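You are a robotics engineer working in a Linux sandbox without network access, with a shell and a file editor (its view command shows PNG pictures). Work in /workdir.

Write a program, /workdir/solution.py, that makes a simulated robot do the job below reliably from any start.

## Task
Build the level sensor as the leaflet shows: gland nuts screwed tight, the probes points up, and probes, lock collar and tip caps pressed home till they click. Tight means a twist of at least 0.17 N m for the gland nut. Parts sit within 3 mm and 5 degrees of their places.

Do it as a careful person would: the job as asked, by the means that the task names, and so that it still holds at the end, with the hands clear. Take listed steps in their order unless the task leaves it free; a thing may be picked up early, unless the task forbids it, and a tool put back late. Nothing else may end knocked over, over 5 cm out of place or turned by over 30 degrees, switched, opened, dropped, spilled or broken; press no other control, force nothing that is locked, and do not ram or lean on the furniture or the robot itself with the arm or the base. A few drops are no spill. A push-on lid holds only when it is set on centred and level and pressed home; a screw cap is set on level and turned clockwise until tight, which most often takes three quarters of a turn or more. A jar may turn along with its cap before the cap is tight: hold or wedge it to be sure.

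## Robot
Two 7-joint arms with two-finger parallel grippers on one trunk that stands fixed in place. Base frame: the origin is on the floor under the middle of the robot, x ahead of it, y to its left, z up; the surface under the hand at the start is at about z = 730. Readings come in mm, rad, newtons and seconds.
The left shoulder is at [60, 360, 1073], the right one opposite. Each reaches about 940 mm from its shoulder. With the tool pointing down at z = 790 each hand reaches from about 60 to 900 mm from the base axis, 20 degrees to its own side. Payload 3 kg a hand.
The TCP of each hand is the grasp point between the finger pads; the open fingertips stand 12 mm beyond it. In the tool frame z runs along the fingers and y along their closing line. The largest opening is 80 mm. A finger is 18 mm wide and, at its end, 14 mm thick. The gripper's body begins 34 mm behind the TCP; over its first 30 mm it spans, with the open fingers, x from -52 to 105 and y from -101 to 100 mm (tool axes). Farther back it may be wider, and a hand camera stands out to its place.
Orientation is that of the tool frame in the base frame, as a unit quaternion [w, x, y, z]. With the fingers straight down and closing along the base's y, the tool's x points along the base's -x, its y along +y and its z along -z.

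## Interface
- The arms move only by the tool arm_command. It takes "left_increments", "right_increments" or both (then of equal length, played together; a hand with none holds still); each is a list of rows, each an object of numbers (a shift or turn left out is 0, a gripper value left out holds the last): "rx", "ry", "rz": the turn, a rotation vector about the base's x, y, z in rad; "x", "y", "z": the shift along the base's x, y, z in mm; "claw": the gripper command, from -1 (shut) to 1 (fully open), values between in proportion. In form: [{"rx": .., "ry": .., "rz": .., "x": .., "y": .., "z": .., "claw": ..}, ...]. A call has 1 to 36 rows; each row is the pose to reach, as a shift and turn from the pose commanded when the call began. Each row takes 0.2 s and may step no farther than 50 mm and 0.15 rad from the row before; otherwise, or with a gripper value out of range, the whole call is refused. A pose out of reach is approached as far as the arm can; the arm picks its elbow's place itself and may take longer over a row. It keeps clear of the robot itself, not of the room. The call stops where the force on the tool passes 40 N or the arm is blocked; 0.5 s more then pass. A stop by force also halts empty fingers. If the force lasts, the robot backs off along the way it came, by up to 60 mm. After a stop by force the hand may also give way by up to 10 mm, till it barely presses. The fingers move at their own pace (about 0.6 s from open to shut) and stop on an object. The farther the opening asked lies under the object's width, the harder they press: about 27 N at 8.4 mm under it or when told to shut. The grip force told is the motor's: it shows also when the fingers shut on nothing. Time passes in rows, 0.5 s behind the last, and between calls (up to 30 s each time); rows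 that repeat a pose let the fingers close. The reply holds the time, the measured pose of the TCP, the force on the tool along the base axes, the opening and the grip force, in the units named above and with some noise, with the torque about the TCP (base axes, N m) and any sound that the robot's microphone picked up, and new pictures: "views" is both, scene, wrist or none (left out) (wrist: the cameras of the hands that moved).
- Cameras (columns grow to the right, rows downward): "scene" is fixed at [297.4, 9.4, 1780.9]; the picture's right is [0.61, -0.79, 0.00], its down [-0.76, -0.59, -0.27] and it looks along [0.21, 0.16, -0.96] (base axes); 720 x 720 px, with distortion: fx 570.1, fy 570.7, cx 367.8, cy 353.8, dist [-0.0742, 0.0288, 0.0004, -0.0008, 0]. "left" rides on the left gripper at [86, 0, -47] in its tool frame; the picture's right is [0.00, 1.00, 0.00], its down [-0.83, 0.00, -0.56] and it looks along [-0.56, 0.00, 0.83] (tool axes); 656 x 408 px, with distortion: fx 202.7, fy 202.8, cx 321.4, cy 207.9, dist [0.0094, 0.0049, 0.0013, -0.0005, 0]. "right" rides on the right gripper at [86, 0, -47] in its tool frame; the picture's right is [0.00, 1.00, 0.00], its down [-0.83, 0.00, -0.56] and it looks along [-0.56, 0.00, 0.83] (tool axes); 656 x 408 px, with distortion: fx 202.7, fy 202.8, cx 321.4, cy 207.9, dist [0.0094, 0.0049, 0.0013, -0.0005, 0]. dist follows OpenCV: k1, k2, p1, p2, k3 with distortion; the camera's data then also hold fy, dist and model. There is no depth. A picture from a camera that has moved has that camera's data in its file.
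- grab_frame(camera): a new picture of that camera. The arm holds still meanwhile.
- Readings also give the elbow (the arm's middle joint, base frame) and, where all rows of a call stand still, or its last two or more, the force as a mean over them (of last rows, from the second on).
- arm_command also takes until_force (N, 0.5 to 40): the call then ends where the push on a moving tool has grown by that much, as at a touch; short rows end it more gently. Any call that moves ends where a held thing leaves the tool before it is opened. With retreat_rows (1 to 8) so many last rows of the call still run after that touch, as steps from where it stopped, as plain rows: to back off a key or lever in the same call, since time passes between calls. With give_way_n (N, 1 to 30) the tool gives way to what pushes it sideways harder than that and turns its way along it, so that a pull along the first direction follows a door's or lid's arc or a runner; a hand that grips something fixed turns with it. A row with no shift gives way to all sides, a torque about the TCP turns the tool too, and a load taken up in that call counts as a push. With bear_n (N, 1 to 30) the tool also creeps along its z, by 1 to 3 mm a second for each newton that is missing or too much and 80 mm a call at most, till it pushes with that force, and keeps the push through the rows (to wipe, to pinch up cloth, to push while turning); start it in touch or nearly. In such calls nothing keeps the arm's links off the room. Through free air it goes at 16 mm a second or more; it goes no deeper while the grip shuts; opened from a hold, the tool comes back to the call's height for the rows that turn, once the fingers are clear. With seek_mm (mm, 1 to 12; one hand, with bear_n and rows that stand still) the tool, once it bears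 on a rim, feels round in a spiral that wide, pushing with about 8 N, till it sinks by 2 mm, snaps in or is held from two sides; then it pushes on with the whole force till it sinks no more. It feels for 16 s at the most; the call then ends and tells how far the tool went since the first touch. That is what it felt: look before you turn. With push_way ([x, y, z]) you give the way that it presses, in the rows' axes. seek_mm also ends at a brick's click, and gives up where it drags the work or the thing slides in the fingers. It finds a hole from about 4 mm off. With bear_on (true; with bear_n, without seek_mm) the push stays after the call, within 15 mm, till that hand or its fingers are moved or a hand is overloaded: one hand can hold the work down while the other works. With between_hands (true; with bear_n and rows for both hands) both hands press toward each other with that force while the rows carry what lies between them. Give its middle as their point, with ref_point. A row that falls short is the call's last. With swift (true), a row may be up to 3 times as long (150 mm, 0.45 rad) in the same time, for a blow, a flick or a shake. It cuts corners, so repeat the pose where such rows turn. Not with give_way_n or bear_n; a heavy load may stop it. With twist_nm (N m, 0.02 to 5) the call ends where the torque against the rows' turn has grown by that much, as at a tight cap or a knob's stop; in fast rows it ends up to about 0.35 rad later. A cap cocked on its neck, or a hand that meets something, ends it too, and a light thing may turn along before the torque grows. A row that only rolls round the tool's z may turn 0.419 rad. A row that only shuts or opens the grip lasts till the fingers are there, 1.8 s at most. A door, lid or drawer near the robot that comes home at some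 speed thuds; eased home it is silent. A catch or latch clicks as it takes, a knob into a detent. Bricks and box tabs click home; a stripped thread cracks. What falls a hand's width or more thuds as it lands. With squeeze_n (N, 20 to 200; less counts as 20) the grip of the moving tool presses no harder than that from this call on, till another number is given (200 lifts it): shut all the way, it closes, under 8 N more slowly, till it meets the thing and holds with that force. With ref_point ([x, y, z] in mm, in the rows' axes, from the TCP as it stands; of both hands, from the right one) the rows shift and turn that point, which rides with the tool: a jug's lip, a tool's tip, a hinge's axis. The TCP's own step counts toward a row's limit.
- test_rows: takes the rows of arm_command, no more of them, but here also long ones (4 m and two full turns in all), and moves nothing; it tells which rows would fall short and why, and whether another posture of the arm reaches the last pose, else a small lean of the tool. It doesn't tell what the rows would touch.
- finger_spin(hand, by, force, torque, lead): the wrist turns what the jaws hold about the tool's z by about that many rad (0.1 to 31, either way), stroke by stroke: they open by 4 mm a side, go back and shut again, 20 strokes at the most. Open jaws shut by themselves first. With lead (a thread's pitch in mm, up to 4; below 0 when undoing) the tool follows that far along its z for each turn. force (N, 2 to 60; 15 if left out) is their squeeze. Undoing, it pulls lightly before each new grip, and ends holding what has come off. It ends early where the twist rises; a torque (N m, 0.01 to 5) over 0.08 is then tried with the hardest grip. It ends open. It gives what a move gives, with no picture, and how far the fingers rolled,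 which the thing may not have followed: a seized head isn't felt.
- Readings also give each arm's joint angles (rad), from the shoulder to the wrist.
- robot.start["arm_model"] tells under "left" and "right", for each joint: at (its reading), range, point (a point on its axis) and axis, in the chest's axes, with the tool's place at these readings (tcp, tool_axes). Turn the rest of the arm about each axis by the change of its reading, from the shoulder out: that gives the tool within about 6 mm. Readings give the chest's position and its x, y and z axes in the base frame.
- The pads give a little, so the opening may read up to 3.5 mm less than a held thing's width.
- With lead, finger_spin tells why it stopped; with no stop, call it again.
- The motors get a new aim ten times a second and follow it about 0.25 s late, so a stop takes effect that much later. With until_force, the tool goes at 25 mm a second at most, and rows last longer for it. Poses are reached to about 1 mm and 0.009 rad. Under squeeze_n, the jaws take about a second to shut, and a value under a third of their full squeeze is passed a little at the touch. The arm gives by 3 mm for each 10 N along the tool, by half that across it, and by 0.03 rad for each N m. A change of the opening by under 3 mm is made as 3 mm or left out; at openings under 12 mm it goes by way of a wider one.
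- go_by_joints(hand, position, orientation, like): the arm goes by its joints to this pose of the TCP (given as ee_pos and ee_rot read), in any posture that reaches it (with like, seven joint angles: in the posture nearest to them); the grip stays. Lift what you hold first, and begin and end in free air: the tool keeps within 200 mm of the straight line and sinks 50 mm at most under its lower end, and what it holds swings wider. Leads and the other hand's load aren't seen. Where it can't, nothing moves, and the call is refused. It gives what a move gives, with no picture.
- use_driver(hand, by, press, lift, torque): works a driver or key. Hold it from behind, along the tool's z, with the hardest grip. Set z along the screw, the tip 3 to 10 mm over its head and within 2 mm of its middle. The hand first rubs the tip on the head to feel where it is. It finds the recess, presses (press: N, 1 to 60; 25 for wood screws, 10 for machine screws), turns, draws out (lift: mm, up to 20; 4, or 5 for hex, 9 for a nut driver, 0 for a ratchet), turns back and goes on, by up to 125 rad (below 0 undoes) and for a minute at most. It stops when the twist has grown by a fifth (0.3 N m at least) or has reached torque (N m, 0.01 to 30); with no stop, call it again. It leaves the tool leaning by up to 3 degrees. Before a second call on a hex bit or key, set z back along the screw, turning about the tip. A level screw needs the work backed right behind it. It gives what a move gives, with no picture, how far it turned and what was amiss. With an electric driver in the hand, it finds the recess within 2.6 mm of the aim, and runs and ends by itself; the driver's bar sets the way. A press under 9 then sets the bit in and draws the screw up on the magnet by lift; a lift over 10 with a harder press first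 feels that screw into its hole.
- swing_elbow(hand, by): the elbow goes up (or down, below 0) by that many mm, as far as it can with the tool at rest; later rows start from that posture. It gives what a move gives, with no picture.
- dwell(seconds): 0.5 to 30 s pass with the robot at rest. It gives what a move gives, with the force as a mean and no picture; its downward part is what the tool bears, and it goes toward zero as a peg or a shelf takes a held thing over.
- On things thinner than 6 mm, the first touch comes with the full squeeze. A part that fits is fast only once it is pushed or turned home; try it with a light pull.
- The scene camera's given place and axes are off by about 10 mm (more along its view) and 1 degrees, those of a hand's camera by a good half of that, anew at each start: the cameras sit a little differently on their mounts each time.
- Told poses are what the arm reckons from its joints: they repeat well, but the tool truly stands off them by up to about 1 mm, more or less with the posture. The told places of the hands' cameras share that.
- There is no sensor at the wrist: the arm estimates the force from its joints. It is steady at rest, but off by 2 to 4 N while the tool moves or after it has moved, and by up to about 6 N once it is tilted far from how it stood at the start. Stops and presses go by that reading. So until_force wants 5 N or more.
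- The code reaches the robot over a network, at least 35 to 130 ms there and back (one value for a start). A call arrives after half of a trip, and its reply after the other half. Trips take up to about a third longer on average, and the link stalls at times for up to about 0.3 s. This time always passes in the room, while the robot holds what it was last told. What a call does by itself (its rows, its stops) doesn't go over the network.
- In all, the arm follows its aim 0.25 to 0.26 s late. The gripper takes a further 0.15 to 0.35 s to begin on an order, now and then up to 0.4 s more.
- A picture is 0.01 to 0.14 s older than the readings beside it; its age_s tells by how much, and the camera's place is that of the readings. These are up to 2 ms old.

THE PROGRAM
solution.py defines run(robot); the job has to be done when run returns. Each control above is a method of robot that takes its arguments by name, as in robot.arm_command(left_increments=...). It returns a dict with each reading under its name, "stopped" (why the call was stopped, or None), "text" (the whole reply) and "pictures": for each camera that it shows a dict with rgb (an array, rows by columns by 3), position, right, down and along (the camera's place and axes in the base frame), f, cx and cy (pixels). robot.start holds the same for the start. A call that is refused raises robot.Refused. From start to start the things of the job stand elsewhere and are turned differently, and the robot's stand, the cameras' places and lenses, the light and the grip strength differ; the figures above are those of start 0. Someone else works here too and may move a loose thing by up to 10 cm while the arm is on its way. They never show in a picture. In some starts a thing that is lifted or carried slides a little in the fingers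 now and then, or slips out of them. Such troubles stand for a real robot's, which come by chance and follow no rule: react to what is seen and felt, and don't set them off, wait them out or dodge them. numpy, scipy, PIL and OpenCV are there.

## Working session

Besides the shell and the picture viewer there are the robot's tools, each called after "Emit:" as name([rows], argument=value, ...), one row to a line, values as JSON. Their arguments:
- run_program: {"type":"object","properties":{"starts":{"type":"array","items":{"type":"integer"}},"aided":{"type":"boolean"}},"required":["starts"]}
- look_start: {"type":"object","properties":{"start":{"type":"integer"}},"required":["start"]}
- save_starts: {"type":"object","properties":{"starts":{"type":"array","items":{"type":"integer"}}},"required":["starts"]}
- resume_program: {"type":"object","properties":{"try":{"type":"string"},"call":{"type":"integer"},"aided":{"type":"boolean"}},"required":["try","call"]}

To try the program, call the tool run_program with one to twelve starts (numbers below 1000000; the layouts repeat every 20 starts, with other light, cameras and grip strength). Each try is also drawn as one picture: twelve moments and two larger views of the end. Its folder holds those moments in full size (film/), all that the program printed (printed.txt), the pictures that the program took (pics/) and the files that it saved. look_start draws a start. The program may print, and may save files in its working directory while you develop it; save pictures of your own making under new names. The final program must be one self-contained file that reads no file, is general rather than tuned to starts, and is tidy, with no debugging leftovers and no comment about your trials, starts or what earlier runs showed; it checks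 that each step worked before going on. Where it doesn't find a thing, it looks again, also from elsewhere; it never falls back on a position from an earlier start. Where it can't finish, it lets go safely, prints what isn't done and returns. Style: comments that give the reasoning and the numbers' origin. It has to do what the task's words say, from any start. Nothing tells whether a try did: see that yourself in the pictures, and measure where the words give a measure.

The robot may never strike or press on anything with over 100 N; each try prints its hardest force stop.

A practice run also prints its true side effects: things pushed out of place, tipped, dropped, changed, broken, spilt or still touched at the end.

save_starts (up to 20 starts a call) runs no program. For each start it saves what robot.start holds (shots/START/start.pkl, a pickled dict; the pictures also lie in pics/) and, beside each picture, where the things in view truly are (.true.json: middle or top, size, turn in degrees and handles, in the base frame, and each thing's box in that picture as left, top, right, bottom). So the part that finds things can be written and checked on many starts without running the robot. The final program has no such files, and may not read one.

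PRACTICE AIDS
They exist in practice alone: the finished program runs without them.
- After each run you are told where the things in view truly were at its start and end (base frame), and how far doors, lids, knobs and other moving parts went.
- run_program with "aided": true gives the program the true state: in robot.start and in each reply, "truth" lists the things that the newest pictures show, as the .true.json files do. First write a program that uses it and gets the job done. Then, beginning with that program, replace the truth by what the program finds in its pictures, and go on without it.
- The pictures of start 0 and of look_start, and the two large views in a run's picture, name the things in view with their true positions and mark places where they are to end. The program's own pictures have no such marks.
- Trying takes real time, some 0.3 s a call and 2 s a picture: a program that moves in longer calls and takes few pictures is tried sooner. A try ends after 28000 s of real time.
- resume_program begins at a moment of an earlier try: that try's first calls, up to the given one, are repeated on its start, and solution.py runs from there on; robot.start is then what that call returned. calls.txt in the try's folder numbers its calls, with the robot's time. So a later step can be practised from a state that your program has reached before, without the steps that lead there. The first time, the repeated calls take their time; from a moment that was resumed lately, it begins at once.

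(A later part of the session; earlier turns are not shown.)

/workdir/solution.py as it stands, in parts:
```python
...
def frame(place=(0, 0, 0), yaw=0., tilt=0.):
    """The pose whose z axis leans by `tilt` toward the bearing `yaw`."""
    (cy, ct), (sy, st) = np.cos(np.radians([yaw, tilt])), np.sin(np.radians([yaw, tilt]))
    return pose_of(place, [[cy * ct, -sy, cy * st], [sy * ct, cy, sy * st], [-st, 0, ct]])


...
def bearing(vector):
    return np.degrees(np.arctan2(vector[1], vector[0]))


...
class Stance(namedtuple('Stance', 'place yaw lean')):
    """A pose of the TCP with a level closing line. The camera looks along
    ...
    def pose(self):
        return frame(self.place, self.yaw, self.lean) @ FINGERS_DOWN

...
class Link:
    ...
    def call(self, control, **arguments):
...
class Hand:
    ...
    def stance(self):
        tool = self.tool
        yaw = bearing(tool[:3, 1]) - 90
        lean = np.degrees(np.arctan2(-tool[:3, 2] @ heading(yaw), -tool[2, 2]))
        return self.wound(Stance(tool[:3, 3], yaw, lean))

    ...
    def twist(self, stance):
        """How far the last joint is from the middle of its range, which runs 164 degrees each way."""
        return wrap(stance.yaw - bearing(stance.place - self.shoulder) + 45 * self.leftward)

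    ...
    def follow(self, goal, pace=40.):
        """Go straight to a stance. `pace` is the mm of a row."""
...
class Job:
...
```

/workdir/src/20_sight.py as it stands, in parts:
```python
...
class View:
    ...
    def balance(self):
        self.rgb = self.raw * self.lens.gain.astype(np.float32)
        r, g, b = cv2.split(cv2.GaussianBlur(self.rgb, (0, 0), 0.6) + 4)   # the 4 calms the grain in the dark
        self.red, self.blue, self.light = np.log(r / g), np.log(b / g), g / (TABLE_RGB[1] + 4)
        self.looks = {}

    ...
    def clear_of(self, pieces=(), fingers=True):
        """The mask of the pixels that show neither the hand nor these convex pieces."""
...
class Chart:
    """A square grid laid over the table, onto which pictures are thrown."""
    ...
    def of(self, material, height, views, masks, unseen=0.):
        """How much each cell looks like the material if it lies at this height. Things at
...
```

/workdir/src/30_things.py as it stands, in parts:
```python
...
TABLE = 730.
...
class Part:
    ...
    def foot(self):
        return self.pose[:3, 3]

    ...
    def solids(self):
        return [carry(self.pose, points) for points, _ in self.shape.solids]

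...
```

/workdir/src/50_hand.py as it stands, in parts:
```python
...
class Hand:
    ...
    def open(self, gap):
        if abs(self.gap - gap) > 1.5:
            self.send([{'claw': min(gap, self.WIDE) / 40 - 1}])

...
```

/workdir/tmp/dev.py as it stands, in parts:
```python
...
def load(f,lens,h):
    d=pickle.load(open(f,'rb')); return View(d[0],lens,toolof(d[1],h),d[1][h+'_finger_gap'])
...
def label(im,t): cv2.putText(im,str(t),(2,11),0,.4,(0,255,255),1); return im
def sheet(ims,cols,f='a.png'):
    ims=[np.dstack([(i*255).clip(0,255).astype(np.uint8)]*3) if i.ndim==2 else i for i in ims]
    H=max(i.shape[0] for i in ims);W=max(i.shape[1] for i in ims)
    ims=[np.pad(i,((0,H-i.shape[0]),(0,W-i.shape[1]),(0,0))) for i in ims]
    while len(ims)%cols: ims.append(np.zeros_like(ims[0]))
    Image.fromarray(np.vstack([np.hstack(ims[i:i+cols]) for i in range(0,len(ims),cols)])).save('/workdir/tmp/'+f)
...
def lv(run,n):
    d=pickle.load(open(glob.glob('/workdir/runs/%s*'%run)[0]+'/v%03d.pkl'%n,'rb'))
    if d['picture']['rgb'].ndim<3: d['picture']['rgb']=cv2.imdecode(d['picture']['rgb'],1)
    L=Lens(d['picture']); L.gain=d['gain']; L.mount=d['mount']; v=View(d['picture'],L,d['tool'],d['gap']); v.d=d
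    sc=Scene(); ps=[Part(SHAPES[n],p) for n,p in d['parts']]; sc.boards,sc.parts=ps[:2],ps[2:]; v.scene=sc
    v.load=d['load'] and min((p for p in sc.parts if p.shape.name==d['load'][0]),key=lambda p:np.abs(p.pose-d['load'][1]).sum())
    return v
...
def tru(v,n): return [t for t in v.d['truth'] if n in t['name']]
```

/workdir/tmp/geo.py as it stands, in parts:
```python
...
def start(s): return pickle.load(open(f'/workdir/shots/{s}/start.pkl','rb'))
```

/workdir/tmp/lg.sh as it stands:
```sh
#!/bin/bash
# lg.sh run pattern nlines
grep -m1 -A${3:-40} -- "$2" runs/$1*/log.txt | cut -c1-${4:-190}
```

```bash
cd /workdir && echo == 24; tmp/lg.sh 013_start24 "== site 0" 30 | grep -v "look v" | head -16; tmp/lg.sh 013_start24 "== gland nut in the middle round 0" 45 250| grep -v "look v" | head -24; echo == 27; tmp/lg.sh 013_start27 "== gland nut in the middle round 0" 32 250| head -18; cat runs/013_start0/calls.txt | sed -n 368,376p
```

```text
== 24
  60.3 #46 == site 0
  66.0 #52     fit(track) 0.67 sensor head d [-0.4  0.1  0. ]
  66.0 #52   track True [634.1  43.2 730. ] 172.1 []
  66.0 #52   pick
  70.1 #56     fit(pick) 0.58 sensor head d [0.3 0.3 0. ]
  76.5 #61   take sensor head [634.3  43.4 751.5] t0 gap 75.9 stance [634.7  43.4 768. ] -8 -0 grip [ 0.4  0.1 38. ]
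  80.7 #66     arm_command  [460.8, 123.7, 768.6] [-1.8, 1.9, 0.5] 80.1 stopped in row 1 (left hand): the force on the tool passed its limit at 40 N (the readings are from after the stop); t
  81.5 #66 MISHAP in release the left arm was stopped: stopped in row 1 (left hand): the force on the tool passed its limit at 40 N (the readings are from after the stop); the commanded pose
  81.5 #66 == site 1
  88.0 #74     fit(track) 0.59 sensor head d [0.1 0.2 0. ]
  88.0 #74   track True [460.2 124.3 730.7] -179.8 []
  88.0 #74 == gasket round 0
  93.8 #80   best 0.83 gasket [492.2 415.6 753. ] t1 err [-0.8  0.6 -0. ] truetilt 0
  93.8 #80   pick
  98.5 #84     fit(pick) 0.74 gasket d [-0.1 -0.1  0. ]
 105.1 #89   take gasket [492.9 415.5 753. ] t0 gap 39.6 stance [492.9 415.4 759.7] -90 0 grip [0.1 0.  8.7]
 473.3 #294 == gland nut in the middle round 0
 483.8 #304   best 0.70 gland nut [ 415.8 -161.7  744.6] t33 err [-0.2  0.3  0.6] truetilt 33
 483.8 #304   pick
 488.7 #310     fit(pick) 0.56 gland nut d [0.4 0.2 0. ]
 494.8 #315   take gland nut [ 416.2 -161.6  744.6] t33 gap 22.8 stance [ 414.5 -161.7  751.9] 1 0 grip [-6.6  0.  14.9]
 494.8 #315   set_down
 501.9 #320     arm_command 6 [432.6, -423.5, 746.2] [-2.0, -1.3, -0.2] 22.8 stopped in row 7 (right hand): TOUCH  
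 505.1 #321   release [ 432.7 -423.5  746.2] 150 33
 505.1 #321 == gland nut in the middle round 1
 505.1 #321   found_in None clicks 0
 516.9 #333   best 0.69 gland nut [ 434.9 -425.2  739.5] t0 err [-0.1 -0.2  0.5] truetilt 0
 516.9 #333   pick
 520.4 #337     fit(pick) 0.74 gland nut d [-0.1 -0.1  0. ]
 526.5 #342   take gland nut [ 434.9 -425.6  739.5] t0 gap 23.1 stance [ 435.6 -425.4  747.8] 15 1 grip [ 0.4  0.  17.3]
 526.5 #342   offer
 526.5 #343    test: right hand would fall short: row 1, 2, 3, 4, 5, 6, 7 (row 1: joint 6, 7 at its end (1 is at the shoulder); short by 7.0 mm and 0.0 rad; another posture of the arm reaches
 526.5 #344    test: right hand would fall short: row 1, 3, 4, 5, 6, 7 (row 1: joint 6, 7 at its end (1 is at the shoulder); short by 7.0 mm and 0.0 rad; another posture of the arm reaches th
 526.5 #345    test: right hand would fall short: row 1, 2, 3, 4, 5, 6, 7 (row 1: joint 6, 7 at its end (1 is at the shoulder); short by 7.0 mm and 0.0 rad; another posture of the arm reaches
 526.5 #346    test: right hand would fall short: row 3, 4, 5, 6, 7 (row 3: joint 5, 6, 7 at its end (1 is at the shoulder); short by 69.0 mm and 0.279 rad; another posture of the arm reaches
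 526.5 #347    test: right hand would fall short: row 2, 3, 4, 5, 6, 7 (row 2: joint 6, 7 at its end (1 is at the shoulder); short by 137.0 mm and 0.07 rad; another posture of the arm reaches
 526.5 #348    test: right hand would fall short: row 3, 4, 5, 6, 7 (row 3: joint 5, 6 at its end (1 is at the shoulder); short by 65.0 mm and 0.314 rad; another posture of the arm reaches th
 526.5 #349    test: right hand would fall short: row 2, 3, 4, 5, 6, 7 (row 2: joint 6, 7 at its end (1 is at the shoulder); short by 137.0 mm and 0.017 rad; another posture of the arm reache
 526.5 #350    test: right hand would fall short: row 4, 5, 6, 7, 8 (row 4: joint 5, 6 at its end (1 is at the shoulder); short by 110.0 mm and 0.576 rad; another posture of the arm reaches t
 526.5 #351    test: right hand would fall short: row 4, 5, 6, 7, 8 (row 4: joint 5, 6 at its end (1 is at the shoulder); short by 110.0 mm and 0.628 rad; another posture of the arm reaches t
== 27
 356.8 #208 == gland nut in the middle round 0
 361.9 #213   look v040 right [598.9   2.8 840.7] 165 -0
 369.4 #218   look v041 right [640.4  13.3 838.5] 45 -0
 373.4 #222   look v042 right [606.3   6.1 838.5] -30 -0
 373.4 #222   best 0.74 gland nut [624.   -4.7 739.4] t0 err [-0.   0.3  0.4] truetilt 0
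 373.4 #222   pick
 373.4 #222 MISHAP in pick the right arm found no way to where it has to go
 373.4 #222 == gland nut in the middle round 1
 373.4 #222   found_in None clicks 0
 376.2 #226   look v043 right [647.9 -12.1 839.7] -15 -0
 379.2 #229   look v044 right [614.  -21.4 839.6] 60 0
 385.8 #234   look v045 right [602.3   7.7 838.4] 150 -0
 385.8 #234   best 0.77 gland nut [623.9  -4.8 739.5] t0 err [-0.1  0.2  0.5] truetilt 0
 385.8 #234   pick
 385.8 #234 MISHAP in pick the right arm found no way to where it has to go
 385.8 #234 == gland nut in the middle round 2
 385.8 #234   found_in None clicks 0
 387.4 #237   look v046 right [602.4   7.8 839.8] 150 -0
368 662.2 s arm_command
369 663.4 s arm_command
370 663.5 s test_rows
371 663.6 s test_rows
372 664.4 s arm_command
373 667.6 s arm_command
374 669.6 s dwell
375 669.8 s test_rows
376 669.9 s test_rows
```

```bash
cd /workdir && grep -h "regard" runs/013*/log.txt | cut -c12-150 | head -50; grep -B3 -A2 "slipped" runs/013_start{28,34}/log.txt | cut -c15-210
```

```text
  regard steady 0.75 z 0.68 free 0.77 dfoot [-0.9 -0.2 -0. ] dlean 0.1 err [ 0.1 -1.5  0.4] truetilt 0
   regard steady 0.56 z 0.57 free 0.55 dfoot [-0.5 -0.3  0. ] dlean -0.1 err [-0.4 -0.8 -0.7] truetilt 0
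   regard steady 0.71 z 0.80 free 0.87 dfoot [ 0.9  0.1 -0.5] dlean -3.5 err [ 0.2 -0.8  0.2] truetilt 0
   regard steady 0.78 z 0.79 free 0.80 dfoot [-0.8 -0.1  0. ] dlean -0.0 err [-0.4  0.7 -0.4] truetilt 0
  regard steady 0.72 z 0.73 free 0.74 dfoot [-0.   0.5  0. ] dlean 0.3 err [ 0.8  0.8 -0.2] truetilt 1
   regard steady 0.50 z 0.50 free 0.55 dfoot [ 0.2  0.2 -0. ] dlean 0.2 err [ 0.7  0.1 -1. ] truetilt 0
   regard steady 0.70 z 0.86 free 0.87 dfoot [ 0.5 -0.   0.2] dlean -2.4 err [ 0.2  0.9 -0.9] truetilt 0
   regard steady 0.64 z 0.72 free 0.73 dfoot [-3.8  0.2 -2. ] dlean 15.1 err [-2.1  1.2 -1.3] truetilt 0
   regard steady 0.70 z 0.84 free 0.86 dfoot [ 0.2 -0.2  0.2] dlean -1.4 err [ 0.1  0.5 -0.8] truetilt 0
  regard steady 0.74 z 0.79 free 0.79 dfoot [ 0.2  0.5 -0. ] dlean -0.0 err [-0.2  0.1  0.2] truetilt 1
   regard steady 0.55 z 0.61 free 0.50 dfoot [-0.2  0.6  0. ] dlean -0.3 err [ 0.   0.  -0.9] truetilt 1
   regard steady 0.64 z 0.78 free 0.88 dfoot [ 2.2  0.6 -1.3] dlean -6.4 err [-0.5 -1.6 -0. ] truetilt 1
   regard steady 0.74 z 0.71 free 0.75 dfoot [-0.7  0.1  0. ] dlean -0.0 err [ 0.1  1.4 -0.5] truetilt 0
   regard steady 0.58 z 0.64 free 0.70 dfoot [ 1.1  0.4 -0.4] dlean -3.1 err [ 0.4 -0.8 -0.4] truetilt 0
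  regard steady 0.77 z 0.76 free 0.82 dfoot [ 0.4  0.3 -0. ] dlean -0.1 err [ 0.2 -0.2 -0.2] truetilt 0
   regard steady 0.46 z 0.39 free 0.54 dfoot [ 0.3  0.1 -0. ] dlean -0.2 err [ 0.1  0.1 -1.5] truetilt 3
   regard steady 0.66 z 0.77 free 0.81 dfoot [ 2.2  0.1 -1.1] dlean -6.5 err [-0.1 -0.9  2. ] truetilt 0
  regard steady 0.46 z 0.79 free 0.79 dfoot [ 0.1 -0.1  4.7] dlean 0.2 err [ 0.1 -0.9 -0.3] truetilt 0
   regard steady 0.62 z 0.56 free 0.47 dfoot [ 0.2 -0.1 -0. ] dlean 0.3 err [-0.  -0.4 -0.9] truetilt 1
   regard steady 0.71 z 0.81 free 0.82 dfoot [-0.7  0.1 -0.1] dlean 0.9 err [-0.   0.5  0.9] truetilt 0
  regard steady 0.76 z 0.77 free 0.83 dfoot [-0.3  0.2 -0. ] dlean -0.1 err [0.2 0.2 0.7] truetilt 0
   regard steady 0.59 z 0.57 free 0.64 dfoot [0.5 0.4 0. ] dlean -0.2 err [ 0.3 -0.4 -0.2] truetilt 0
   regard steady 0.50 z 0.67 free 0.89 dfoot [-3.5  0.4  2. ] dlean 0.7 err [-1.2  3.4 -1.5] truetilt 0
   regard steady 0.57 z 0.63 free 0.68 dfoot [ 0.2  0.2 -0. ] dlean -0.0 err [-1.5  1.1  0.2] truetilt 1
   regard steady 0.68 z 0.74 free 0.74 dfoot [-0.2  0.5  0.3] dlean 0.8 err [-1.5  0.8 -1. ] truetilt 1
   regard steady 0.73 z 0.58 free 0.76 dfoot [ 1.2 -0.1  0. ] dlean -0.4 err [-0.   0.1  0.1] truetilt 0
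   regard steady 0.28 z 0.65 free 0.52 dfoot [0.  0.3 6.8] dlean 0.4 err [ 0.1 -0.2  0.2] truetilt 0
   regard steady 0.76 z 0.78 free 0.78 dfoot [ 0.2 -0.3  0. ] dlean 0.0 err [-0.4  0.   0.1] truetilt 1
   regard steady 0.66 z 0.70 free 0.81 dfoot [-0.2  0.   0. ] dlean 0.0 err [-0.9  0.2 -0.4] truetilt 0
   regard steady 0.69 z 0.74 free 0.77 dfoot [-0.4 -0.   0. ] dlean 0.0 err [-0.8  1.  -0.3] truetilt 2
  regard steady 0.76 z 0.77 free 0.79 dfoot [-0.3 -0.5 -0. ] dlean -0.4 err [-0.2 -1.1 -0.1] truetilt 1
   regard steady 0.62 z 0.60 free 0.53 dfoot [-0.5 -0.2  0. ] dlean 0.1 err [-0.4 -1.1 -0.9] truetilt 0
   regard steady 0.65 z 0.69 free 0.70 dfoot [-0.4  0.4  0. ] dlean 0.0 err [-0.2  1.4  2.3] truetilt 1
   regard steady 0.52 z 0.76 free 0.76 dfoot [ 0.1  0.2 -1.6] dlean -0.3 err [-1.   1.1  2.2] truetilt 1
   regard steady 0.67 z 0.70 free 0.73 dfoot [ 0.8 -0.  -1.1] dlean -3.3 err [0.5 0.9 2.9] truetilt 1
   regard steady 0.21 z 0.72 free 0.76 dfoot [ 1.1 -0.  -2.9] dlean -3.8 err [0.2 0.3 3.1] truetilt 1
28/log.txt- 232.6 #190   take gland nut [561.5  82.7 743.3] t25 gap 22.9 stance [561.7  84.9 751.9] 86 0 grip [ 6.   0.  16.8]
28/log.txt- 232.6 #190   offer
28/log.txt- 234.4 #193     arm_command  [515.2, 165.8, 823.7] [-0.9, 0.7, 0.4] 0.0 stopped in row 4 (right hand): the held thing left the tool; the commanded pose is now the measured one  
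28/log.txt: 238.0 #194 MISHAP in offer the gland nut slipped out of the fingers
28/log.txt- 238.0 #194 == gland nut at the cable gland round 1
28/log.txt- 242.2 #199   look v037 right [559.8 195.3 848.3] 90 -0

28/log.txt- 326.4 #271   take gland nut [ 699.3 -265.   741.8] t90 gap 22.6 stance [ 697.1 -264.9  745.1] -2 -20 grip [-9.4  0.   7. ]
28/log.txt- 326.4 #271   set_down
28/log.txt- 328.8 #274     arm_command  [691.8, -269.6, 851.2] [-0.4, 0.9, -2.0] 0.0 stopped in row 27 (right hand): the held thing left the tool; the commanded pose is now the measured one  
28/log.txt: 336.9 #275 MISHAP in set_down the gland nut slipped out of the fingers
28/log.txt- 336.9 #275 == gland nut at the cable gland round 3
28/log.txt- 336.9 #275   found_in None clicks 0

34/log.txt- 107.2 #88   take gasket [548.3 470.6 753. ] t0 gap 39.5 stance [548.3 469.4 759.5] -92 0 grip [1.2 0.  8.5]
34/log.txt- 107.2 #88   offer
34/log.txt- 107.2 #90     arm_command  [549.0, 469.7, 814.3] [-0.6, 1.4, 0.7] 17.6 stopped in row 4 (left hand): the held thing left the tool; the commanded pose is now the measured one  
34/log.txt: 111.1 #91 MISHAP in offer the gasket slipped out of the fingers
34/log.txt- 111.1 #91 == gasket round 1
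34/log.txt- 116.5 #96   look v022 left [509.9  99.8 848.4] -90 0
```

```bash
cd /workdir && ls shots | head -3; python - <<'E'
import pickle,numpy as np
d=pickle.load(open('shots/0/start.pkl','rb'))
for s in ('left','right'):
    m=d['arm_model'][s]; print(s,{k:v for k,v in m.items() if k!='joints'})
    for j in m.get('joints',[]): print('  ',j)
print([k for k in d['arm_model']])
E
tmp/lg.sh 013_start24 "release \[ 432.7" 8;  tmp/lg.sh 013_start0 "take gland nut \[764.5" 8 300; grep -c "test:" runs/013*/log.txt; grep -h "test:" runs/013*/log.txt | sed 's/.*(row [0-9]*: //; s/(1 is at.*//; s/; short.*//' | sort | uniq -c | sort -rn | head
```

```text
0
1
10
left {'at': [0.13456, -0.26913, 0.12828, 2.5597, 0.04747, 0.85015, 0.2255], 'range': [[-2.86234, 2.86234], [-1.72788, 1.72788], [-2.86234, 2.86234], [0.10472, 3.03687], [-2.86234, 2.86234], [-0.57596, 3.12414], [-3.64774, 2.07694]], 'point': [[60.0, 360.0, 0.0], [60.0, 360.0, 0.0], [-23.3, 371.3, 304.6], [53.5, 350.2, 326.4], [386.5, 269.0, 134.7], [386.5, 269.0, 134.7], [472.2, 249.1, 27.6]], 'axis': [[0.0, 0.0, -1.0], [0.1341, 0.991, 0.0], [0.2635, -0.0357, -0.964], [0.2551, 0.9663, 0.034], [-0.7314, 0.1699, 0.6604], [0.2248, 0.9744, -0.0017], [0.001, 0.0015, 1.0]], 'slides': [False, False, False, False, False, False, False], 'tcp': [472.1, 249.0, -72.4], 'tool_axes': [[-1.0, 0.0012, 0.001], [0.0012, 1.0, -0.0015], [-0.001, -0.0015, -1.0]]}
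right {'at': [0.20979, -0.00262, 0.14015, 2.02406, 0.00035, 1.12033, 0.34994], 'range': [[-2.86234, 2.86234], [-1.72788, 1.72788], [-2.86234, 2.86234], [0.10472, 3.03687], [-2.86234, 2.86234], [-0.57596, 3.12414], [-3.64774, 2.07694]], 'point': [[60.0, -360.0, 0.0], [60.0, -360.0, 0.0], [59.2, -360.2, 316.0], [136.7, -331.9, 316.2], [495.2, -201.0, 223.2], [495.2, -201.0, 223.2], [577.8, -170.9, 116.2]], 'axis': [[0.0, 0.0, 1.0], [-0.2083, 0.9781, 0.0], [-0.0025, -0.0005, 1.0], [-0.343, 0.9394, -0.0004], [0.8456, 0.3086, -0.4356], [-0.3428, 0.9394, 0.0], [-0.0002, -0.0001, -1.0]], 'slides': [False, False, False, False, False, False, False], 'tcp': [577.8, -170.9, 16.2], 'tool_axes': [[-1.0, 0.0, 0.0002], [0.0, 1.0, -0.0001], [-0.0002, -0.0001, -1.0]]}
['left', 'right']
 505.1 #321   release [ 432.7 -423.5  746.2] 150 33
 505.1 #321 == gland nut in the middle round 1
 505.1 #321   found_in None clicks 0
 510.5 #327   look v057 right [ 413.  -412.6  771.6] 150 -0
 513.5 #330   look v058 right [ 441.2 -400.   772.1] 75 0
 516.9 #333   look v059 right [ 458.4 -425.1  770.5] 0 -1
 516.9 #333   best 0.69 gland nut [ 434.9 -425.2  739.5] t0 err [-0.1 -0.2  0.5] truetilt 0
 516.9 #333   pick
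 520.4 #337   look v060 right [ 437.2 -425.1  772. ] 15 1
 663.4 #369   take gland nut [764.5 -91.9 742.3] t90 gap 22.7 stance [764.4 -92.  746.5] 35 -0 grip [-9.1  0.   4.2]
 663.4 #369   set_down
 663.4 #370    test: right hand would fall short: row 7, 8 (row 7: joint 6 at its end (1 is at the shoulder); short by 36.0 mm and 0.0 rad; another posture of the arm reaches the last pose)
 664.4 #373     arm_command  [732.4, -203.3, 767.1] [1.3, -2.0, -1.7] 22.7 stopped in row 13 (right hand): the arm was blocked; the commanded pose is now the measured one  
 669.6 #374 MISHAP in set_down the right arm was stopped: stopped in row 13 (right hand): the arm was blocked; the commanded pose is now the measured one
 669.6 #374 == gland nut on the outer stud round 2
 669.6 #374   set_down
 669.6 #375    test: right hand would fall short: row 9, 10 (row 9: joint 6 at its end (1 is at the shoulder); short by 33.0 mm and 0.0 rad; another posture of the arm reaches the last pose)
 669.6 #377     arm_command  [732.4, -200.6, 767.4] [0.3, -3.0, -1.4] 22.7 stopped in row 2 (right hand): the arm was blocked (hand on something outside); the commanded pose is now the measured one  
runs/013_start0/log.txt:9
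runs/013_start21/log.txt:1
runs/013_start22/log.txt:1
runs/013_start24/log.txt:123
runs/013_start27/log.txt:0
runs/013_start28/log.txt:0
runs/013_start34/log.txt:0
runs/013_start37/log.txt:1
     83 joint 6, 7 at its end 
     32 joint 5, 6 at its end 
      8 joint 5, 6, 7 at its end 
      7 joint 6 at its end 
      2 joint 1 at its end 
      1 the arm is stretched
      1 joint 3, 7 at its end 
      1 joint 1, 3 at its end 
```

View /workdir/runs/013_start0/film.png

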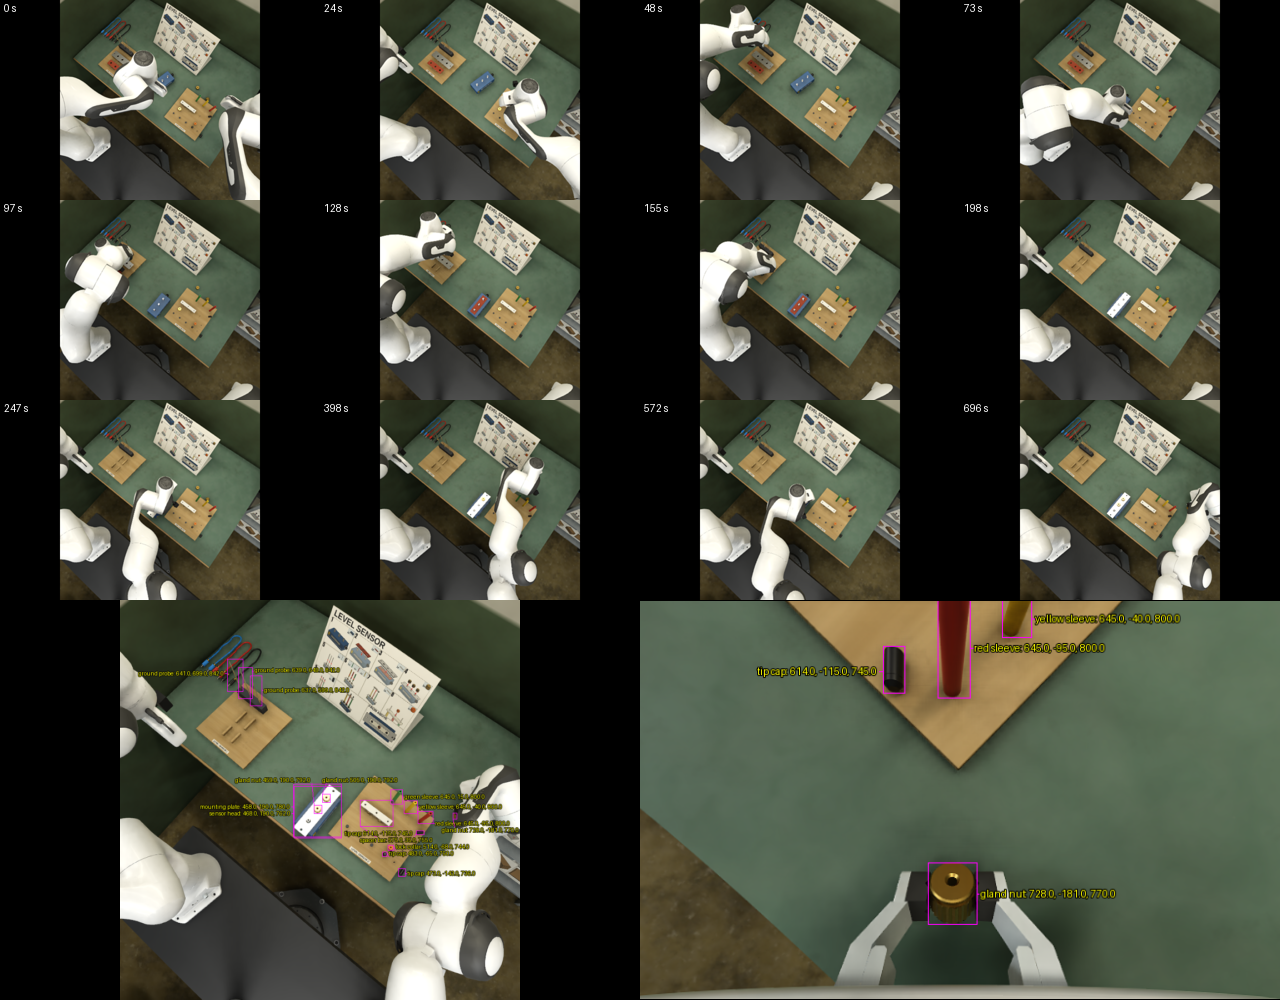

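```bash
cd /workdir
cat > tmp/kin.py <<'E'
def unit(v): return v/ (np.linalg.norm(v)+1e-9)
def posture(hand, stance):
    along = stance.pose[:3, 2]
    flange = stance.place - 207 * along - hand.shoulder
    forearm = flange
    for _ in range(5):
        aside = unit(forearm - (forearm @ along) * along)
        wrist = flange - 88 * aside
        span = np.linalg.norm(wrist)
        dip = np.degrees(np.arccos(np.clip((span**2 + 393**2 - 327**2) / (2 * span * 393), -1, 1)) + np.arccos(wrist[2] / span)) + 12
        arm = frame(yaw=bearing(wrist), tilt=dip)
        forearm = arm[:3, 2]
    x, y, z = along @ arm[:3, :3]
    return span, np.degrees(np.arctan2(x, z)), np.degrees(np.arcsin(y))
def run(robot):
    np.set_printoptions(suppress=True, precision=0, linewidth=200)
    job = Job(robot); h = job.hands['right']; L = job.hands['left']
    def show(h, t=''):
        s = h.stance
        print(t, s.place, '%.0f %.0f' % s[1:], 'q', np.degrees(job.link.reading[h.side + '_joint angles']), 'elbow', np.array(job.link.reading[h.side + '_elbow']), 'model', np.array(posture(h, s)), 'tw %.0f' % h.twist(s))
    def go(h, p, yaw, lean, say=True):
        try: h.follow(Stance(np.array(p, float), yaw, lean))
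        except Mishap as m: print('  M', str(m)[:150])
        if say: show(h)
    go(L, (330, 560, 1100), 0, 0)
    go(h, (500, -420, 1000), 0, 0)
    for p, yaws in (((500, -420, 775), (80, -100, -10)), ((620, -400, 775), (80, -100, -10, 170))):
        for yaw in yaws:
            go(h, p, yaw, 0, False); go(h, p, yaw, 50); go(h, p, yaw, 0)
    go(h, (732, -300, 900), -45, 0, False); go(h, (732, -230, 800), -45, 35); go(h, (732, -203, 790), -45, 50); go(h, (732, -203, 767), -45, 50);  go(h, (732, -203, 800), -45, 50); go(h, (732, -300, 900), -45, 0)
    go(h, (433, -423, 800), 150, 0); go(h, (433, -423, 760), 150, 33); go(h, (433, -423, 800), 150, 0); go(h, (435, -425, 780), 15, 0); go(h, (435, -425, 900), 15, 0)
    goal = Stance(np.array([400., -380, 1100]), 0, 0)
    q = Rotation.from_matrix(goal.pose[:3, :3]).as_quat()
    try:
        job.link.call('go_by_joints', hand='right', position=goal.place.tolist(), orientation=[q[3], *q[:3]], like=[0, -0.3, 0, 2.5, 0, 0.9, 0]); show(h, 'joints'); print(job.link.reading['time_s'])
    except Mishap as m: print(m)
    for yaw, lean in ((-90, 90), (90, -90), (180, 90), (0,-90), (-135, 90), (45, -90), (-45, 90), (135,-90)):
        go(h, (460, 190, 1080), yaw, 0, False); go(h, (460, 190, 1050), yaw, lean); go(h, (460, 190, 960), yaw, lean); go(h, (460, 190, 1080), yaw, 0)
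E
cat src/*.py tmp/kin.py > solution.py
```

```text
(no output)
```

Emit:
run_program(starts=[0], aided=true)

```text
start 0: the program ran to its end; ended at 217 s after 68 calls; force stops 0; side effects: none; picture: runs/014_start0/film.png
truly, at the start (base frame, mm): sensor head middle [614.0, 273.0, 762.0], turned -13.0 degrees; flange gasket middle [491.0, 619.0, 753.0], turned -92.0 degrees; mounting plate middle [563.0, 616.0, 753.0], turned -92.0 degrees; yellow sleeve middle [645.0, -40.0, 800.0], turned -90.0 degrees; red sleeve middle [645.0, -95.0, 800.0], turned -90.0 degrees; green sleeve middle [645.0, 15.0, 800.0], turned -90.0 degrees; spacer bar middle [575.0, 35.0, 755.0], turned -90.0 degrees; gland nut middle [528.0, 70.0, 748.0], turned 132.0 degrees; ground probe middle [641.0, 699.0, 842.0], turned -92.0 degrees; tip cap middle [483.0, -65.0, 750.0], turned -90.0 degrees; gland nut middle [728.0, 63.0, 739.0], turned -113.0 degrees; ground probe middle [639.0, 649.0, 842.0], turned -92.0 degrees; tip cap middle [473.0, -143.0, 736.0], turned -89.0 degrees; gland nut middle [702.0, -39.0, 742.0], turned -87.0 degrees; ground probe middle [637.0, 599.0, 842.0], turned -92.0 degrees; tip cap middle [612.0, -118.0, 745.0], turned 35.0 degrees
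truly, at the end (base frame, mm): sensor head middle [614.0, 273.0, 762.0], turned -13.0 degrees; flange gasket middle [491.0, 619.0, 753.0], turned -92.0 degrees; mounting plate middle [563.0, 616.0, 753.0], turned -92.0 degrees; yellow sleeve middle [645.0, -40.0, 800.0], turned -90.0 degrees; red sleeve middle [645.0, -95.0, 800.0], turned -90.0 degrees; green sleeve middle [645.0, 15.0, 800.0], turned -90.0 degrees; spacer bar middle [575.0, 35.0, 755.0], turned -90.0 degrees; gland nut middle [528.0, 70.0, 748.0], turned 132.0 degrees; ground probe middle [641.0, 699.0, 842.0], turned -92.0 degrees; tip cap middle [483.0, -65.0, 750.0], turned -90.0 degrees; gland nut middle [728.0, 63.0, 739.0], turned -113.0 degrees; ground probe middle [639.0, 649.0, 842.0], turned -92.0 degrees; tip cap middle [473.0, -143.0, 736.0], turned -89.0 degrees; gland nut middle [702.0, -39.0, 742.0], turned -87.0 degrees; ground probe middle [637.0, 599.0, 842.0], turned -92.0 degrees; tip cap middle [612.0, -118.0, 745.0], turned 35.0 degrees
 -9
 [460. 191. 959.] 90 -90 q [-13.  88.  63. 105. -89. -27.  -6.] elbow [ 386. -360. 1048.] model [501. -57.  46.] tw -9
 [ 460.  190. 1080.] 90 -0 q [  5.  46.  73.  82. -44.  83. -13.] elbow [ 298. -261. 1274.] model [629.  72.   0.] tw -9
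 [ 461.  190. 1050.] 180 90 q [  21.   36.   55.  114. -124.   95.  -50.] elbow [ 244. -218. 1303.] model [529. -46. -68.] tw 81
 [459. 190. 960.] 180 90 q [  26.   46.   50.  113. -130.  101.  -44.] elbow [ 271. -189. 1254.] model [537. -54. -69.] tw 81
 [ 460.  190. 1080.] 180 -0 q [  3.  57.  84.  81. -56.  91. -98.] elbow [ 325. -266. 1240.] model [629.  72.   0.] tw 81
 [ 460.  190. 1049.] 0 -90 q [   7.   56.   74.  117. -143.  110.  119.] elbow [ 322. -248. 1233.] model [528. -46. -68.] tw -99
 [461. 190. 961.] 0 -90 q [   9.   70.   70.  116. -156.  115.  119.] elbow [ 350. -236. 1156.] model [538. -54. -69.] tw -99
 [ 460.  190. 1080.] 0 0 q [  6.  82. 110.  79. -85. 111.  87.] elbow [ 359. -250. 1145.] model [630.  72.   0.] tw -99
 [ 460.  189. 1052.] 225 85 q [ -11.   30.   69.  124. -164.   47.  -39.] elbow [ 256. -318. 1331.] model [489. -38. -10.] tw 126
 [460. 190. 960.] 225 90 q [  96.   31.  -40.  123. -162.   54.    9.] elbow [  89. -140. 1313.] model [475. -58. -12.] tw 126
 [460. 191. 971.] 225 82 q [  85.   24.  -30.  121. -164.   42.    1.] elbow [ 117. -171. 1333.] model [489. -44. -11.] tw 126
 [ 460.  191. 1053.] 45 -83 q [ -20.   52.   81.  125. -164.   51.  119.] elbow [ 329. -371. 1258.] model [494. -36. -11.] tw -54
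 [ 459.  191. 1049.] 44 -83 q [ -19.   52.   81.  125. -164.   52.  119.] elbow [ 330. -369. 1257.] model [493. -36. -11.] tw -55
 [ 460.  190. 1081.] 45 0 q [  3.  53.  81.  81. -52.  88.  35.] elbow [ 317. -266. 1252.] model [630.  72.   0.] tw -54
 [ 460.  191. 1050.] -45 90 q [-17.  82.  83.  96.  12.  57.  81.] elbow [ 385. -374. 1105.] model [612. 142.  81.] tw -144
 [460. 190. 960.] -45 90 q [-14.  83.  74.  94.  16.  59.  71.] elbow [ 386. -361. 1088.] model [618. 135.  81.] tw -144
 [ 461.  190. 1080.] -45 0 q [ 17.  32.  49.  83. -25.  76. 113.] elbow [ 248. -239. 1311.] model [630.  72.   0.] tw -144
 [ 460.  190. 1050.] 135 -90 q [-18.  92.  89.  96.  -2.  57. -91.] elbow [ 386. -377. 1059.] model [612. 142.  80.] tw 36
 [460. 190. 960.] 135 -90 q [ -14.   85.   75.   93.   14.   59. -107.] elbow [ 387. -361. 1080.] model [620. 136.  81.] tw 36
 [ 460.  190. 1081.] 135 0 q [ 15.  33.  52.  84. -27.  76. -67.] elbow [ 251. -242. 1310.] model [630.  72.  -0.] tw 36
```

```bash
cd /workdir && head -42 runs/014_start0/printed.txt
```

```text
 [ 330.  559. 1100.] -0 -0 q [-13. -43. -20. 151. -14.  71. -23.] elbow [-100.  352. 1358.] model [341.  69.  -0.] tw 8
 [ 500. -420. 1000.] 0 0 q [ -1. -12.  -7. 144.  -2.  49.  -6.] elbow [  72. -371. 1399.] model [380.  49.   0.] tw -37
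 [ 500. -420.  775.] 80 50 q [ 52.  40. -43. 135. -32.  40. -39.] elbow [ 256. -199. 1278.] model [441.  38. -47.] tw 43
 [ 500. -420.  775.] 80 0 q [ -5.  21.  -2. 146.   2.  12. -89.] elbow [ 250. -381. 1338.] model [367.  13.  -0.] tw 42
 [ 500. -420.  775.] -100 50 q [ -2.  31. -20. 133.  72.  64.  19.] elbow [ 287. -396. 1306.] model [433.  32.  48.] tw -137
 [ 501. -420.  774.] -100 0 q [ 32.  27. -32. 143.  45.  19.  60.] elbow [ 256. -289. 1324.] model [368.  13.   0.] tw -137
 [ 500. -420.  775.] -10 50 q [ 11.  44. -20. 106.  13.  84.  -9.] elbow [ 335. -337. 1248.] model [554.  82.   1.] tw -47
 [ 500. -421.  774.] -10 0 q [ 13.  23. -16. 145.  26.  15. -17.] elbow [ 254. -339. 1335.] model [367.  13.   0.] tw -47
 [ 620. -399.  776.] 80 50 q [ 37.  47. -31. 110. -31.  52. -45.] elbow [ 308. -226. 1237.] model [549.  51. -47.] tw 39
 [ 620. -401.  775.] 80 0 q [ -3.  32.  -1. 123.   1.  25. -85.] elbow [ 298. -374. 1296.] model [482.  25.  -0.] tw 39
 [ 620. -400.  775.] -100 50 q [ -3.  40. -14. 113.  72.  64.  30.] elbow [ 323. -393. 1264.] model [524.  35.  49.] tw -141
 [ 620. -399.  776.] -100 0 q [ 32.  39. -33. 121.  41.  32.  69.] elbow [ 298. -266. 1276.] model [482.  25.   0.] tw -141
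 [ 619. -400.  775.] -10 50 q [  5.  61. -15.  69.  14. 101.  -3.] elbow [ 376. -356. 1154.] model [670. 100.   3.] tw -51
 [ 620. -400.  775.] -10 0 q [ 15.  34. -17. 122.  22.  27.  -9.] elbow [ 300. -321. 1291.] model [483.  25.   0.] tw -51
 [ 620. -400.  775.] 170 50 q [ -60.   49.   49.  130. -158.   39.  -52.] elbow [ 250. -566. 1240.] model [469. -28.  -5.] tw 129
 [ 620. -400.  775.] 170 -0 q [ -52.   46.   46.  119.  -54.   39. -139.] elbow [ 272. -534. 1250.] model [484.  25.   0.] tw 129
  M the right arm was stopped: stopped in row 6 (right hand): the arm was blocked (hand on something outside); the commanded pose is now the measured one
 [ 720. -249.  829.] -45 25 q [-13.  51.  24.  81.   1.  67.  50.] elbow [ 353. -394. 1214.] model [642.  68.  19.] tw -99
  M the right arm was stopped: stopped in row 3 (right hand): the arm was blocked (hand on something outside); the commanded pose is now the measured one
 [ 711. -241.  824.] -45 29 q [-14.  52.  25.  81.   3.  68.  48.] elbow [ 355. -398. 1208.] model [644.  71.  22.] tw -100
  M the right arm was stopped: stopped in row 2 (right hand): the arm was blocked (hand on something outside); the commanded pose is now the measured one
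 [ 704. -235.  819.] -45 31 q [ 5. 49. -0. 81. 25. 72. 37.] elbow [ 353. -335. 1216.] model [643.  71.  23.] tw -101
  M the right arm was stopped: stopped in row 2 (right hand): the arm was blocked (hand on something outside); the commanded pose is now the measured one
 [ 698. -229.  816.] -45 34 q [ 4. 50.  0. 81. 26. 74. 37.] elbow [ 354. -337. 1213.] model [643.  73.  25.] tw -102
 [ 732. -300.  900.] -45 0 q [ 15.  33. -12.  98.   9.  50.  45.] elbow [ 297. -313. 1292.] model [588.  50.   0.] tw -95
 [ 433. -423.  800.] 150 -0 q [ -31.   11.   17.  159.  -14.   11. -150.] elbow [ 191. -410. 1368.] model [298.  11.   0.] tw 115
 [ 433. -423.  760.] 149 33 q [ -64.   29.   46.  153. -142.   36.  -37.] elbow [ 201. -516. 1323.] model [349. -20. -11.] tw 114
 [ 433. -423.  800.] 150 0 q [ -74.   21.   53.  155.  -55.   20. -121.] elbow [ 167. -496. 1350.] model [297.  11.  -0.] tw 115
 [ 435. -425.  780.] 15 -0 q [-40.  17.  22. 156. -36.  10.   2.] elbow [ 207. -443. 1353.] model [305.   7.   0.] tw -20
 [ 435. -425.  900.] 15 0 q [-51. -13.  45. 159.  17.  32. -37.] elbow [  97. -314. 1394.] model [295.  30.  -0.] tw -20
joints [ 400. -380. 1100.] 0 0 q [ -5. -39.   2. 150.   1.  69.  -5.] elbow [ -74. -345. 1370.] model [345.  69.   0.] tw -41
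103.2
 [ 460.  190. 1050.] 270 90 q [ -21.   88.   76.  118.  -64.  -15. -210.] elbow [ 384. -397. 1067.] model [494. -47.  46.] tw 171
 [459. 190. 960.] 270 90 q [ -16.   93.   67.  106.  -94.  -21. -186.] elbow [ 382. -374. 1023.] model [499. -57.  46.] tw 171
 [ 460.  190. 1080.] 270 0 q [   5.   46.   73.   82.  -44.   83. -193.] elbow [ 298. -261. 1274.] model [630.  72.   0.] tw 171
 [ 460.  189. 1050.] 90 -90 q [-23.  91.  86. 127. -14. -14. -80.] elbow [ 383. -409. 1059.] model [493. -47.  46.] tw -9
 [460. 191. 959.] 90 -90 q [-13.  88.  63. 105. -89. -27.  -6.] elbow [ 386. -360. 1048.] model [501. -57.  46.] tw -9
 [ 460.  190. 1080.] 90 -0 q [  5.  46.  73.  82. -44.  83. -13.] elbow [ 298. -261. 1274.] model [629.  72.   0.] tw -9
 [ 461.  190. 1050.] 180 90 q [  21.   36.   55.  114. -124.   95.  -50.] elbow [ 244. -218. 1303.] model [529. -46. -68.] tw 81
 [459. 190. 960.] 180 90 q [  26.   46.   50.  113. -130.  101.  -44.] elbow [ 271. -189. 1254.] model [537. -54. -69.] tw 81
 [ 460.  190. 1080.] 180 -0 q [  3.  57.  84.  81. -56.  91. -98.] elbow [ 325. -266. 1240.] model [629.  72.   0.] tw 81
 [ 460.  190. 1049.] 0 -90 q [   7.   56.   74.  117. -143.  110.  119.] elbow [ 322. -248. 1233.] model [528. -46. -68.] tw -99
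```

```bash
cd /workdir && cat > tmp/t12.py <<'E'
exec(open('tmp/dev.py').read())
ims=[]
for run in ('013_start0','013_start27','013_start24'):
  for n in (2,3,4,5,6)[:3]:
    v=lv(run,n); ims+=[np.ascontiguousarray((v.rgb**0.7*5.5).clip(0,255).astype(np.uint8)[::-1,::-1])]
sheet(ims,3)
E
python tmp/t12.py
```

```text
(no output)
```

View /workdir/tmp/a.png

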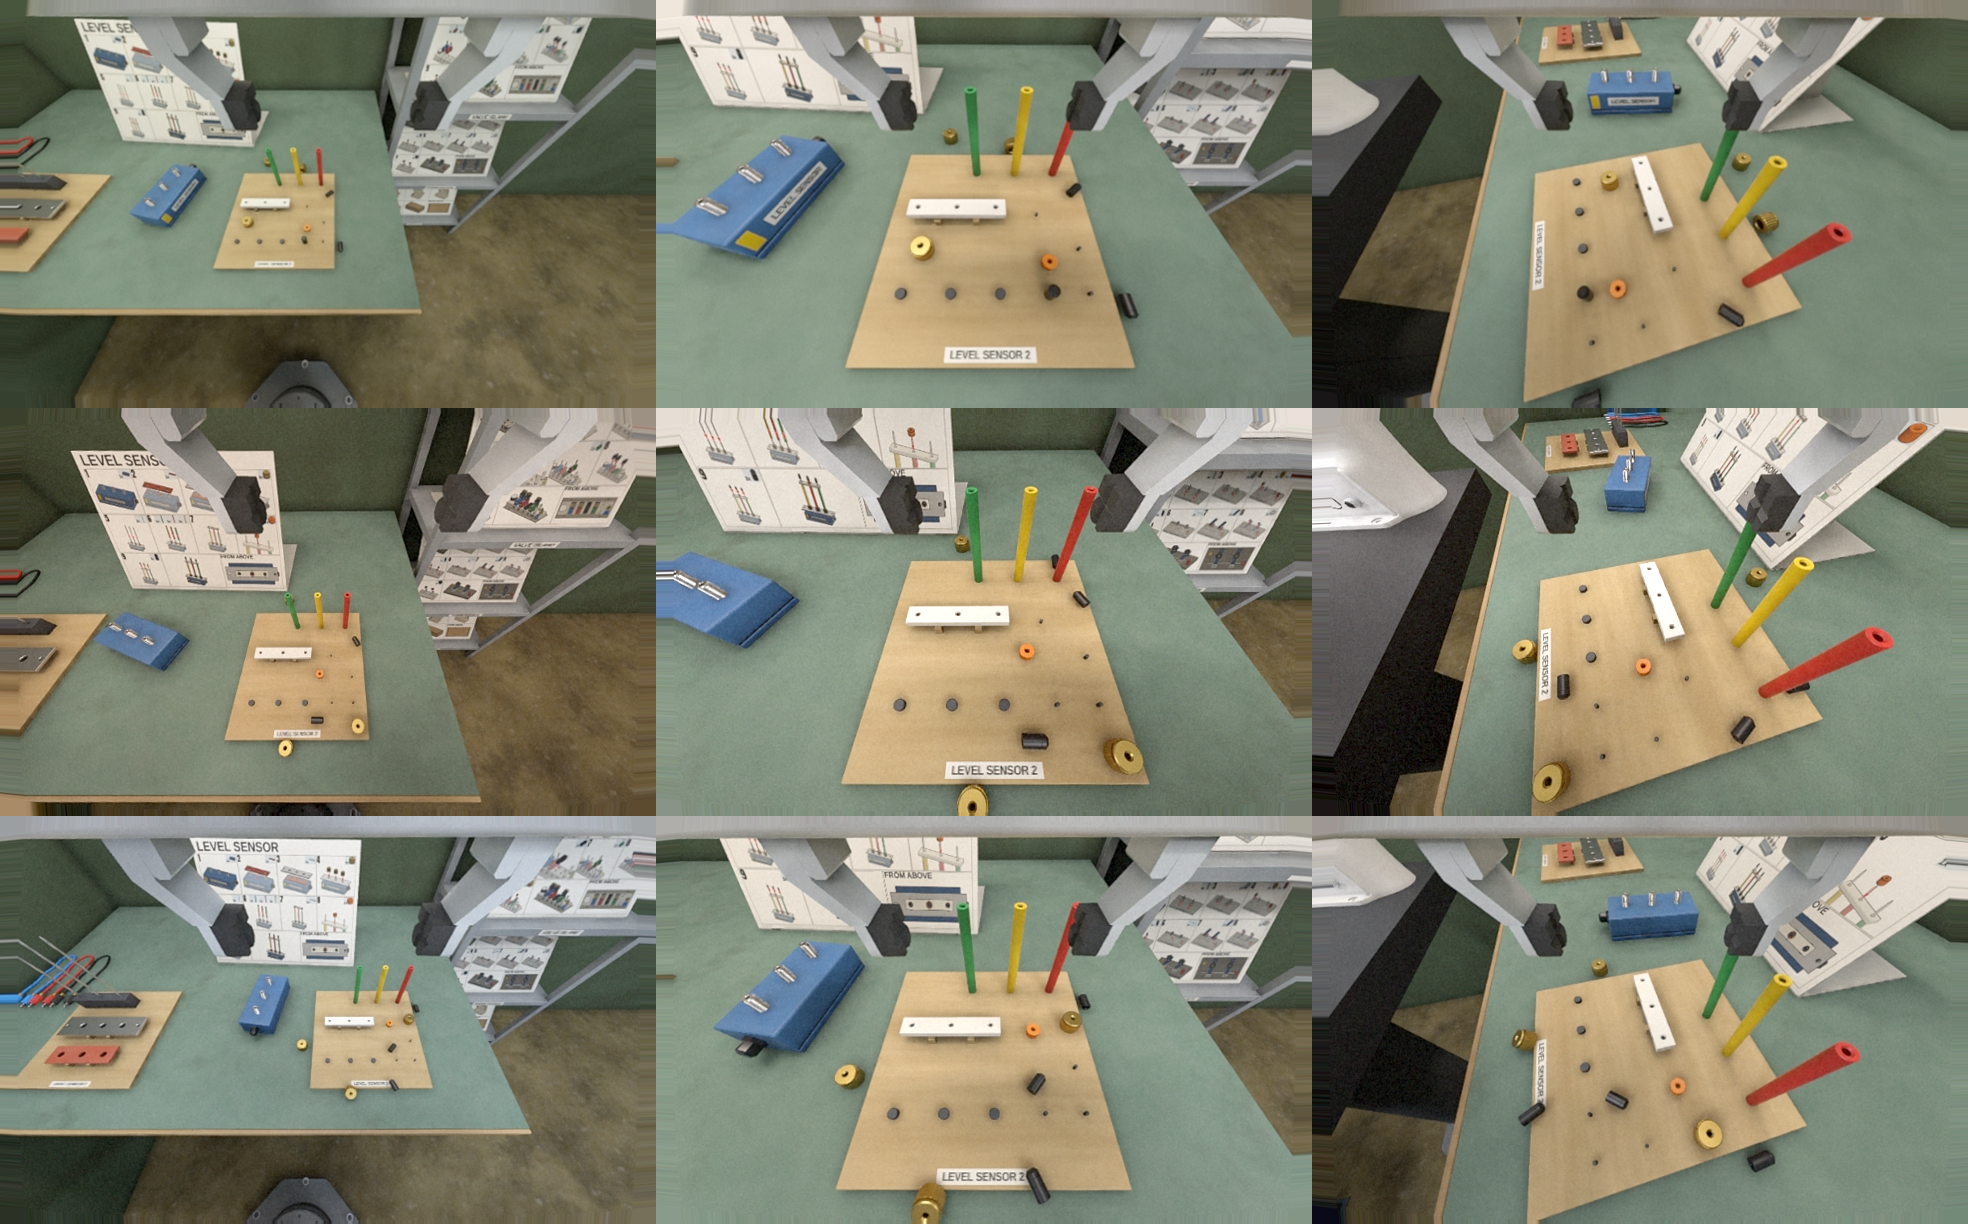

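```bash
cd /workdir && cat > tmp/t12.py <<'E'
exec(open('tmp/dev.py').read())
ims=[]
for s in (0,21,22,24,27,28,34,37):
    run='013_start%d'%s
    vs=[lv(run,n) for n in range(1,11)]; last=lv(run,12)
    ML,MR=last.d['mount'],vs[7].d['mount']
    R=next(v for v in (lv(run,n) for n in range(12,50)) if v.d['side']=='right')
    for v in vs:
        src=last if v.d['side']=='left' else R
        v.lens.mount=src.d['mount']; v.lens.gain=src.d['gain']; v.balance()
    sc=last.scene
    ch=Chart((700,250),850,5); g=ch.of('table',TABLE,vs,[v.clear_of(sc.solids()) for v in vs],0.3)
    b=sc.boards[1].foot
    m=cv2.morphologyEx(np.uint8(g>0.5),cv2.MORPH_OPEN,np.ones((5,5)))>0
    xy=ch.xy[m]; print(s,b[:2].round(),sc.boards[0].foot[:2].round(),'x',np.percentile(xy[:,0],[0.5,99.5])-b[0],'y',np.percentile(xy[:,1],[0.3,99.7])-b[1],'leaflet',sc.parts[0].foot[:2]-b[:2],bearing(sc.parts[0].pose[:,0]).round())
    ims.append(label(np.dstack([(g[::-1,::-1]*255).astype(np.uint8)]*3).copy(),s))
sheet(ims,4)
E
python tmp/t12.py
```

```text
0 [555.  -5.] [553. 615.] x [-199.84  585.16] y [-289.86  940.14] leaflet [259.68 336.01] -3.0
21 [606.  -4.] [605. 616.] x [-195.59  589.41] y [-285.77  944.23] leaflet [230.6  237.46] -0.0
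22 [556. -55.] [555. 565.] x [-195.86  589.14] y [-289.95  940.05] leaflet [183.02 396.12] 2.0
24 [ 554. -205.] [554. 415.] x [-199.42  585.58] y [-285.23  944.77] leaflet [247.77 226.15] -3.0
27 [455. -55.] [455. 565.] x [-199.75  585.25] y [-285.05  944.95] leaflet [209.2  271.89] -1.0
28 [654. -54.] [654. 566.] x [-198.88  586.12] y [-285.98  944.02] leaflet [246.14 356.41] 12.0
34 [ 604. -155.] [611. 468.] x [-198.8  586.2] y [-285.24  944.76] leaflet [241.49 201.7 ] 6.0
37 [604. -53.] [609. 570.] x [-198.96  581.04] y [-286.66  948.34] leaflet [224.84 399.78] 2.0
```

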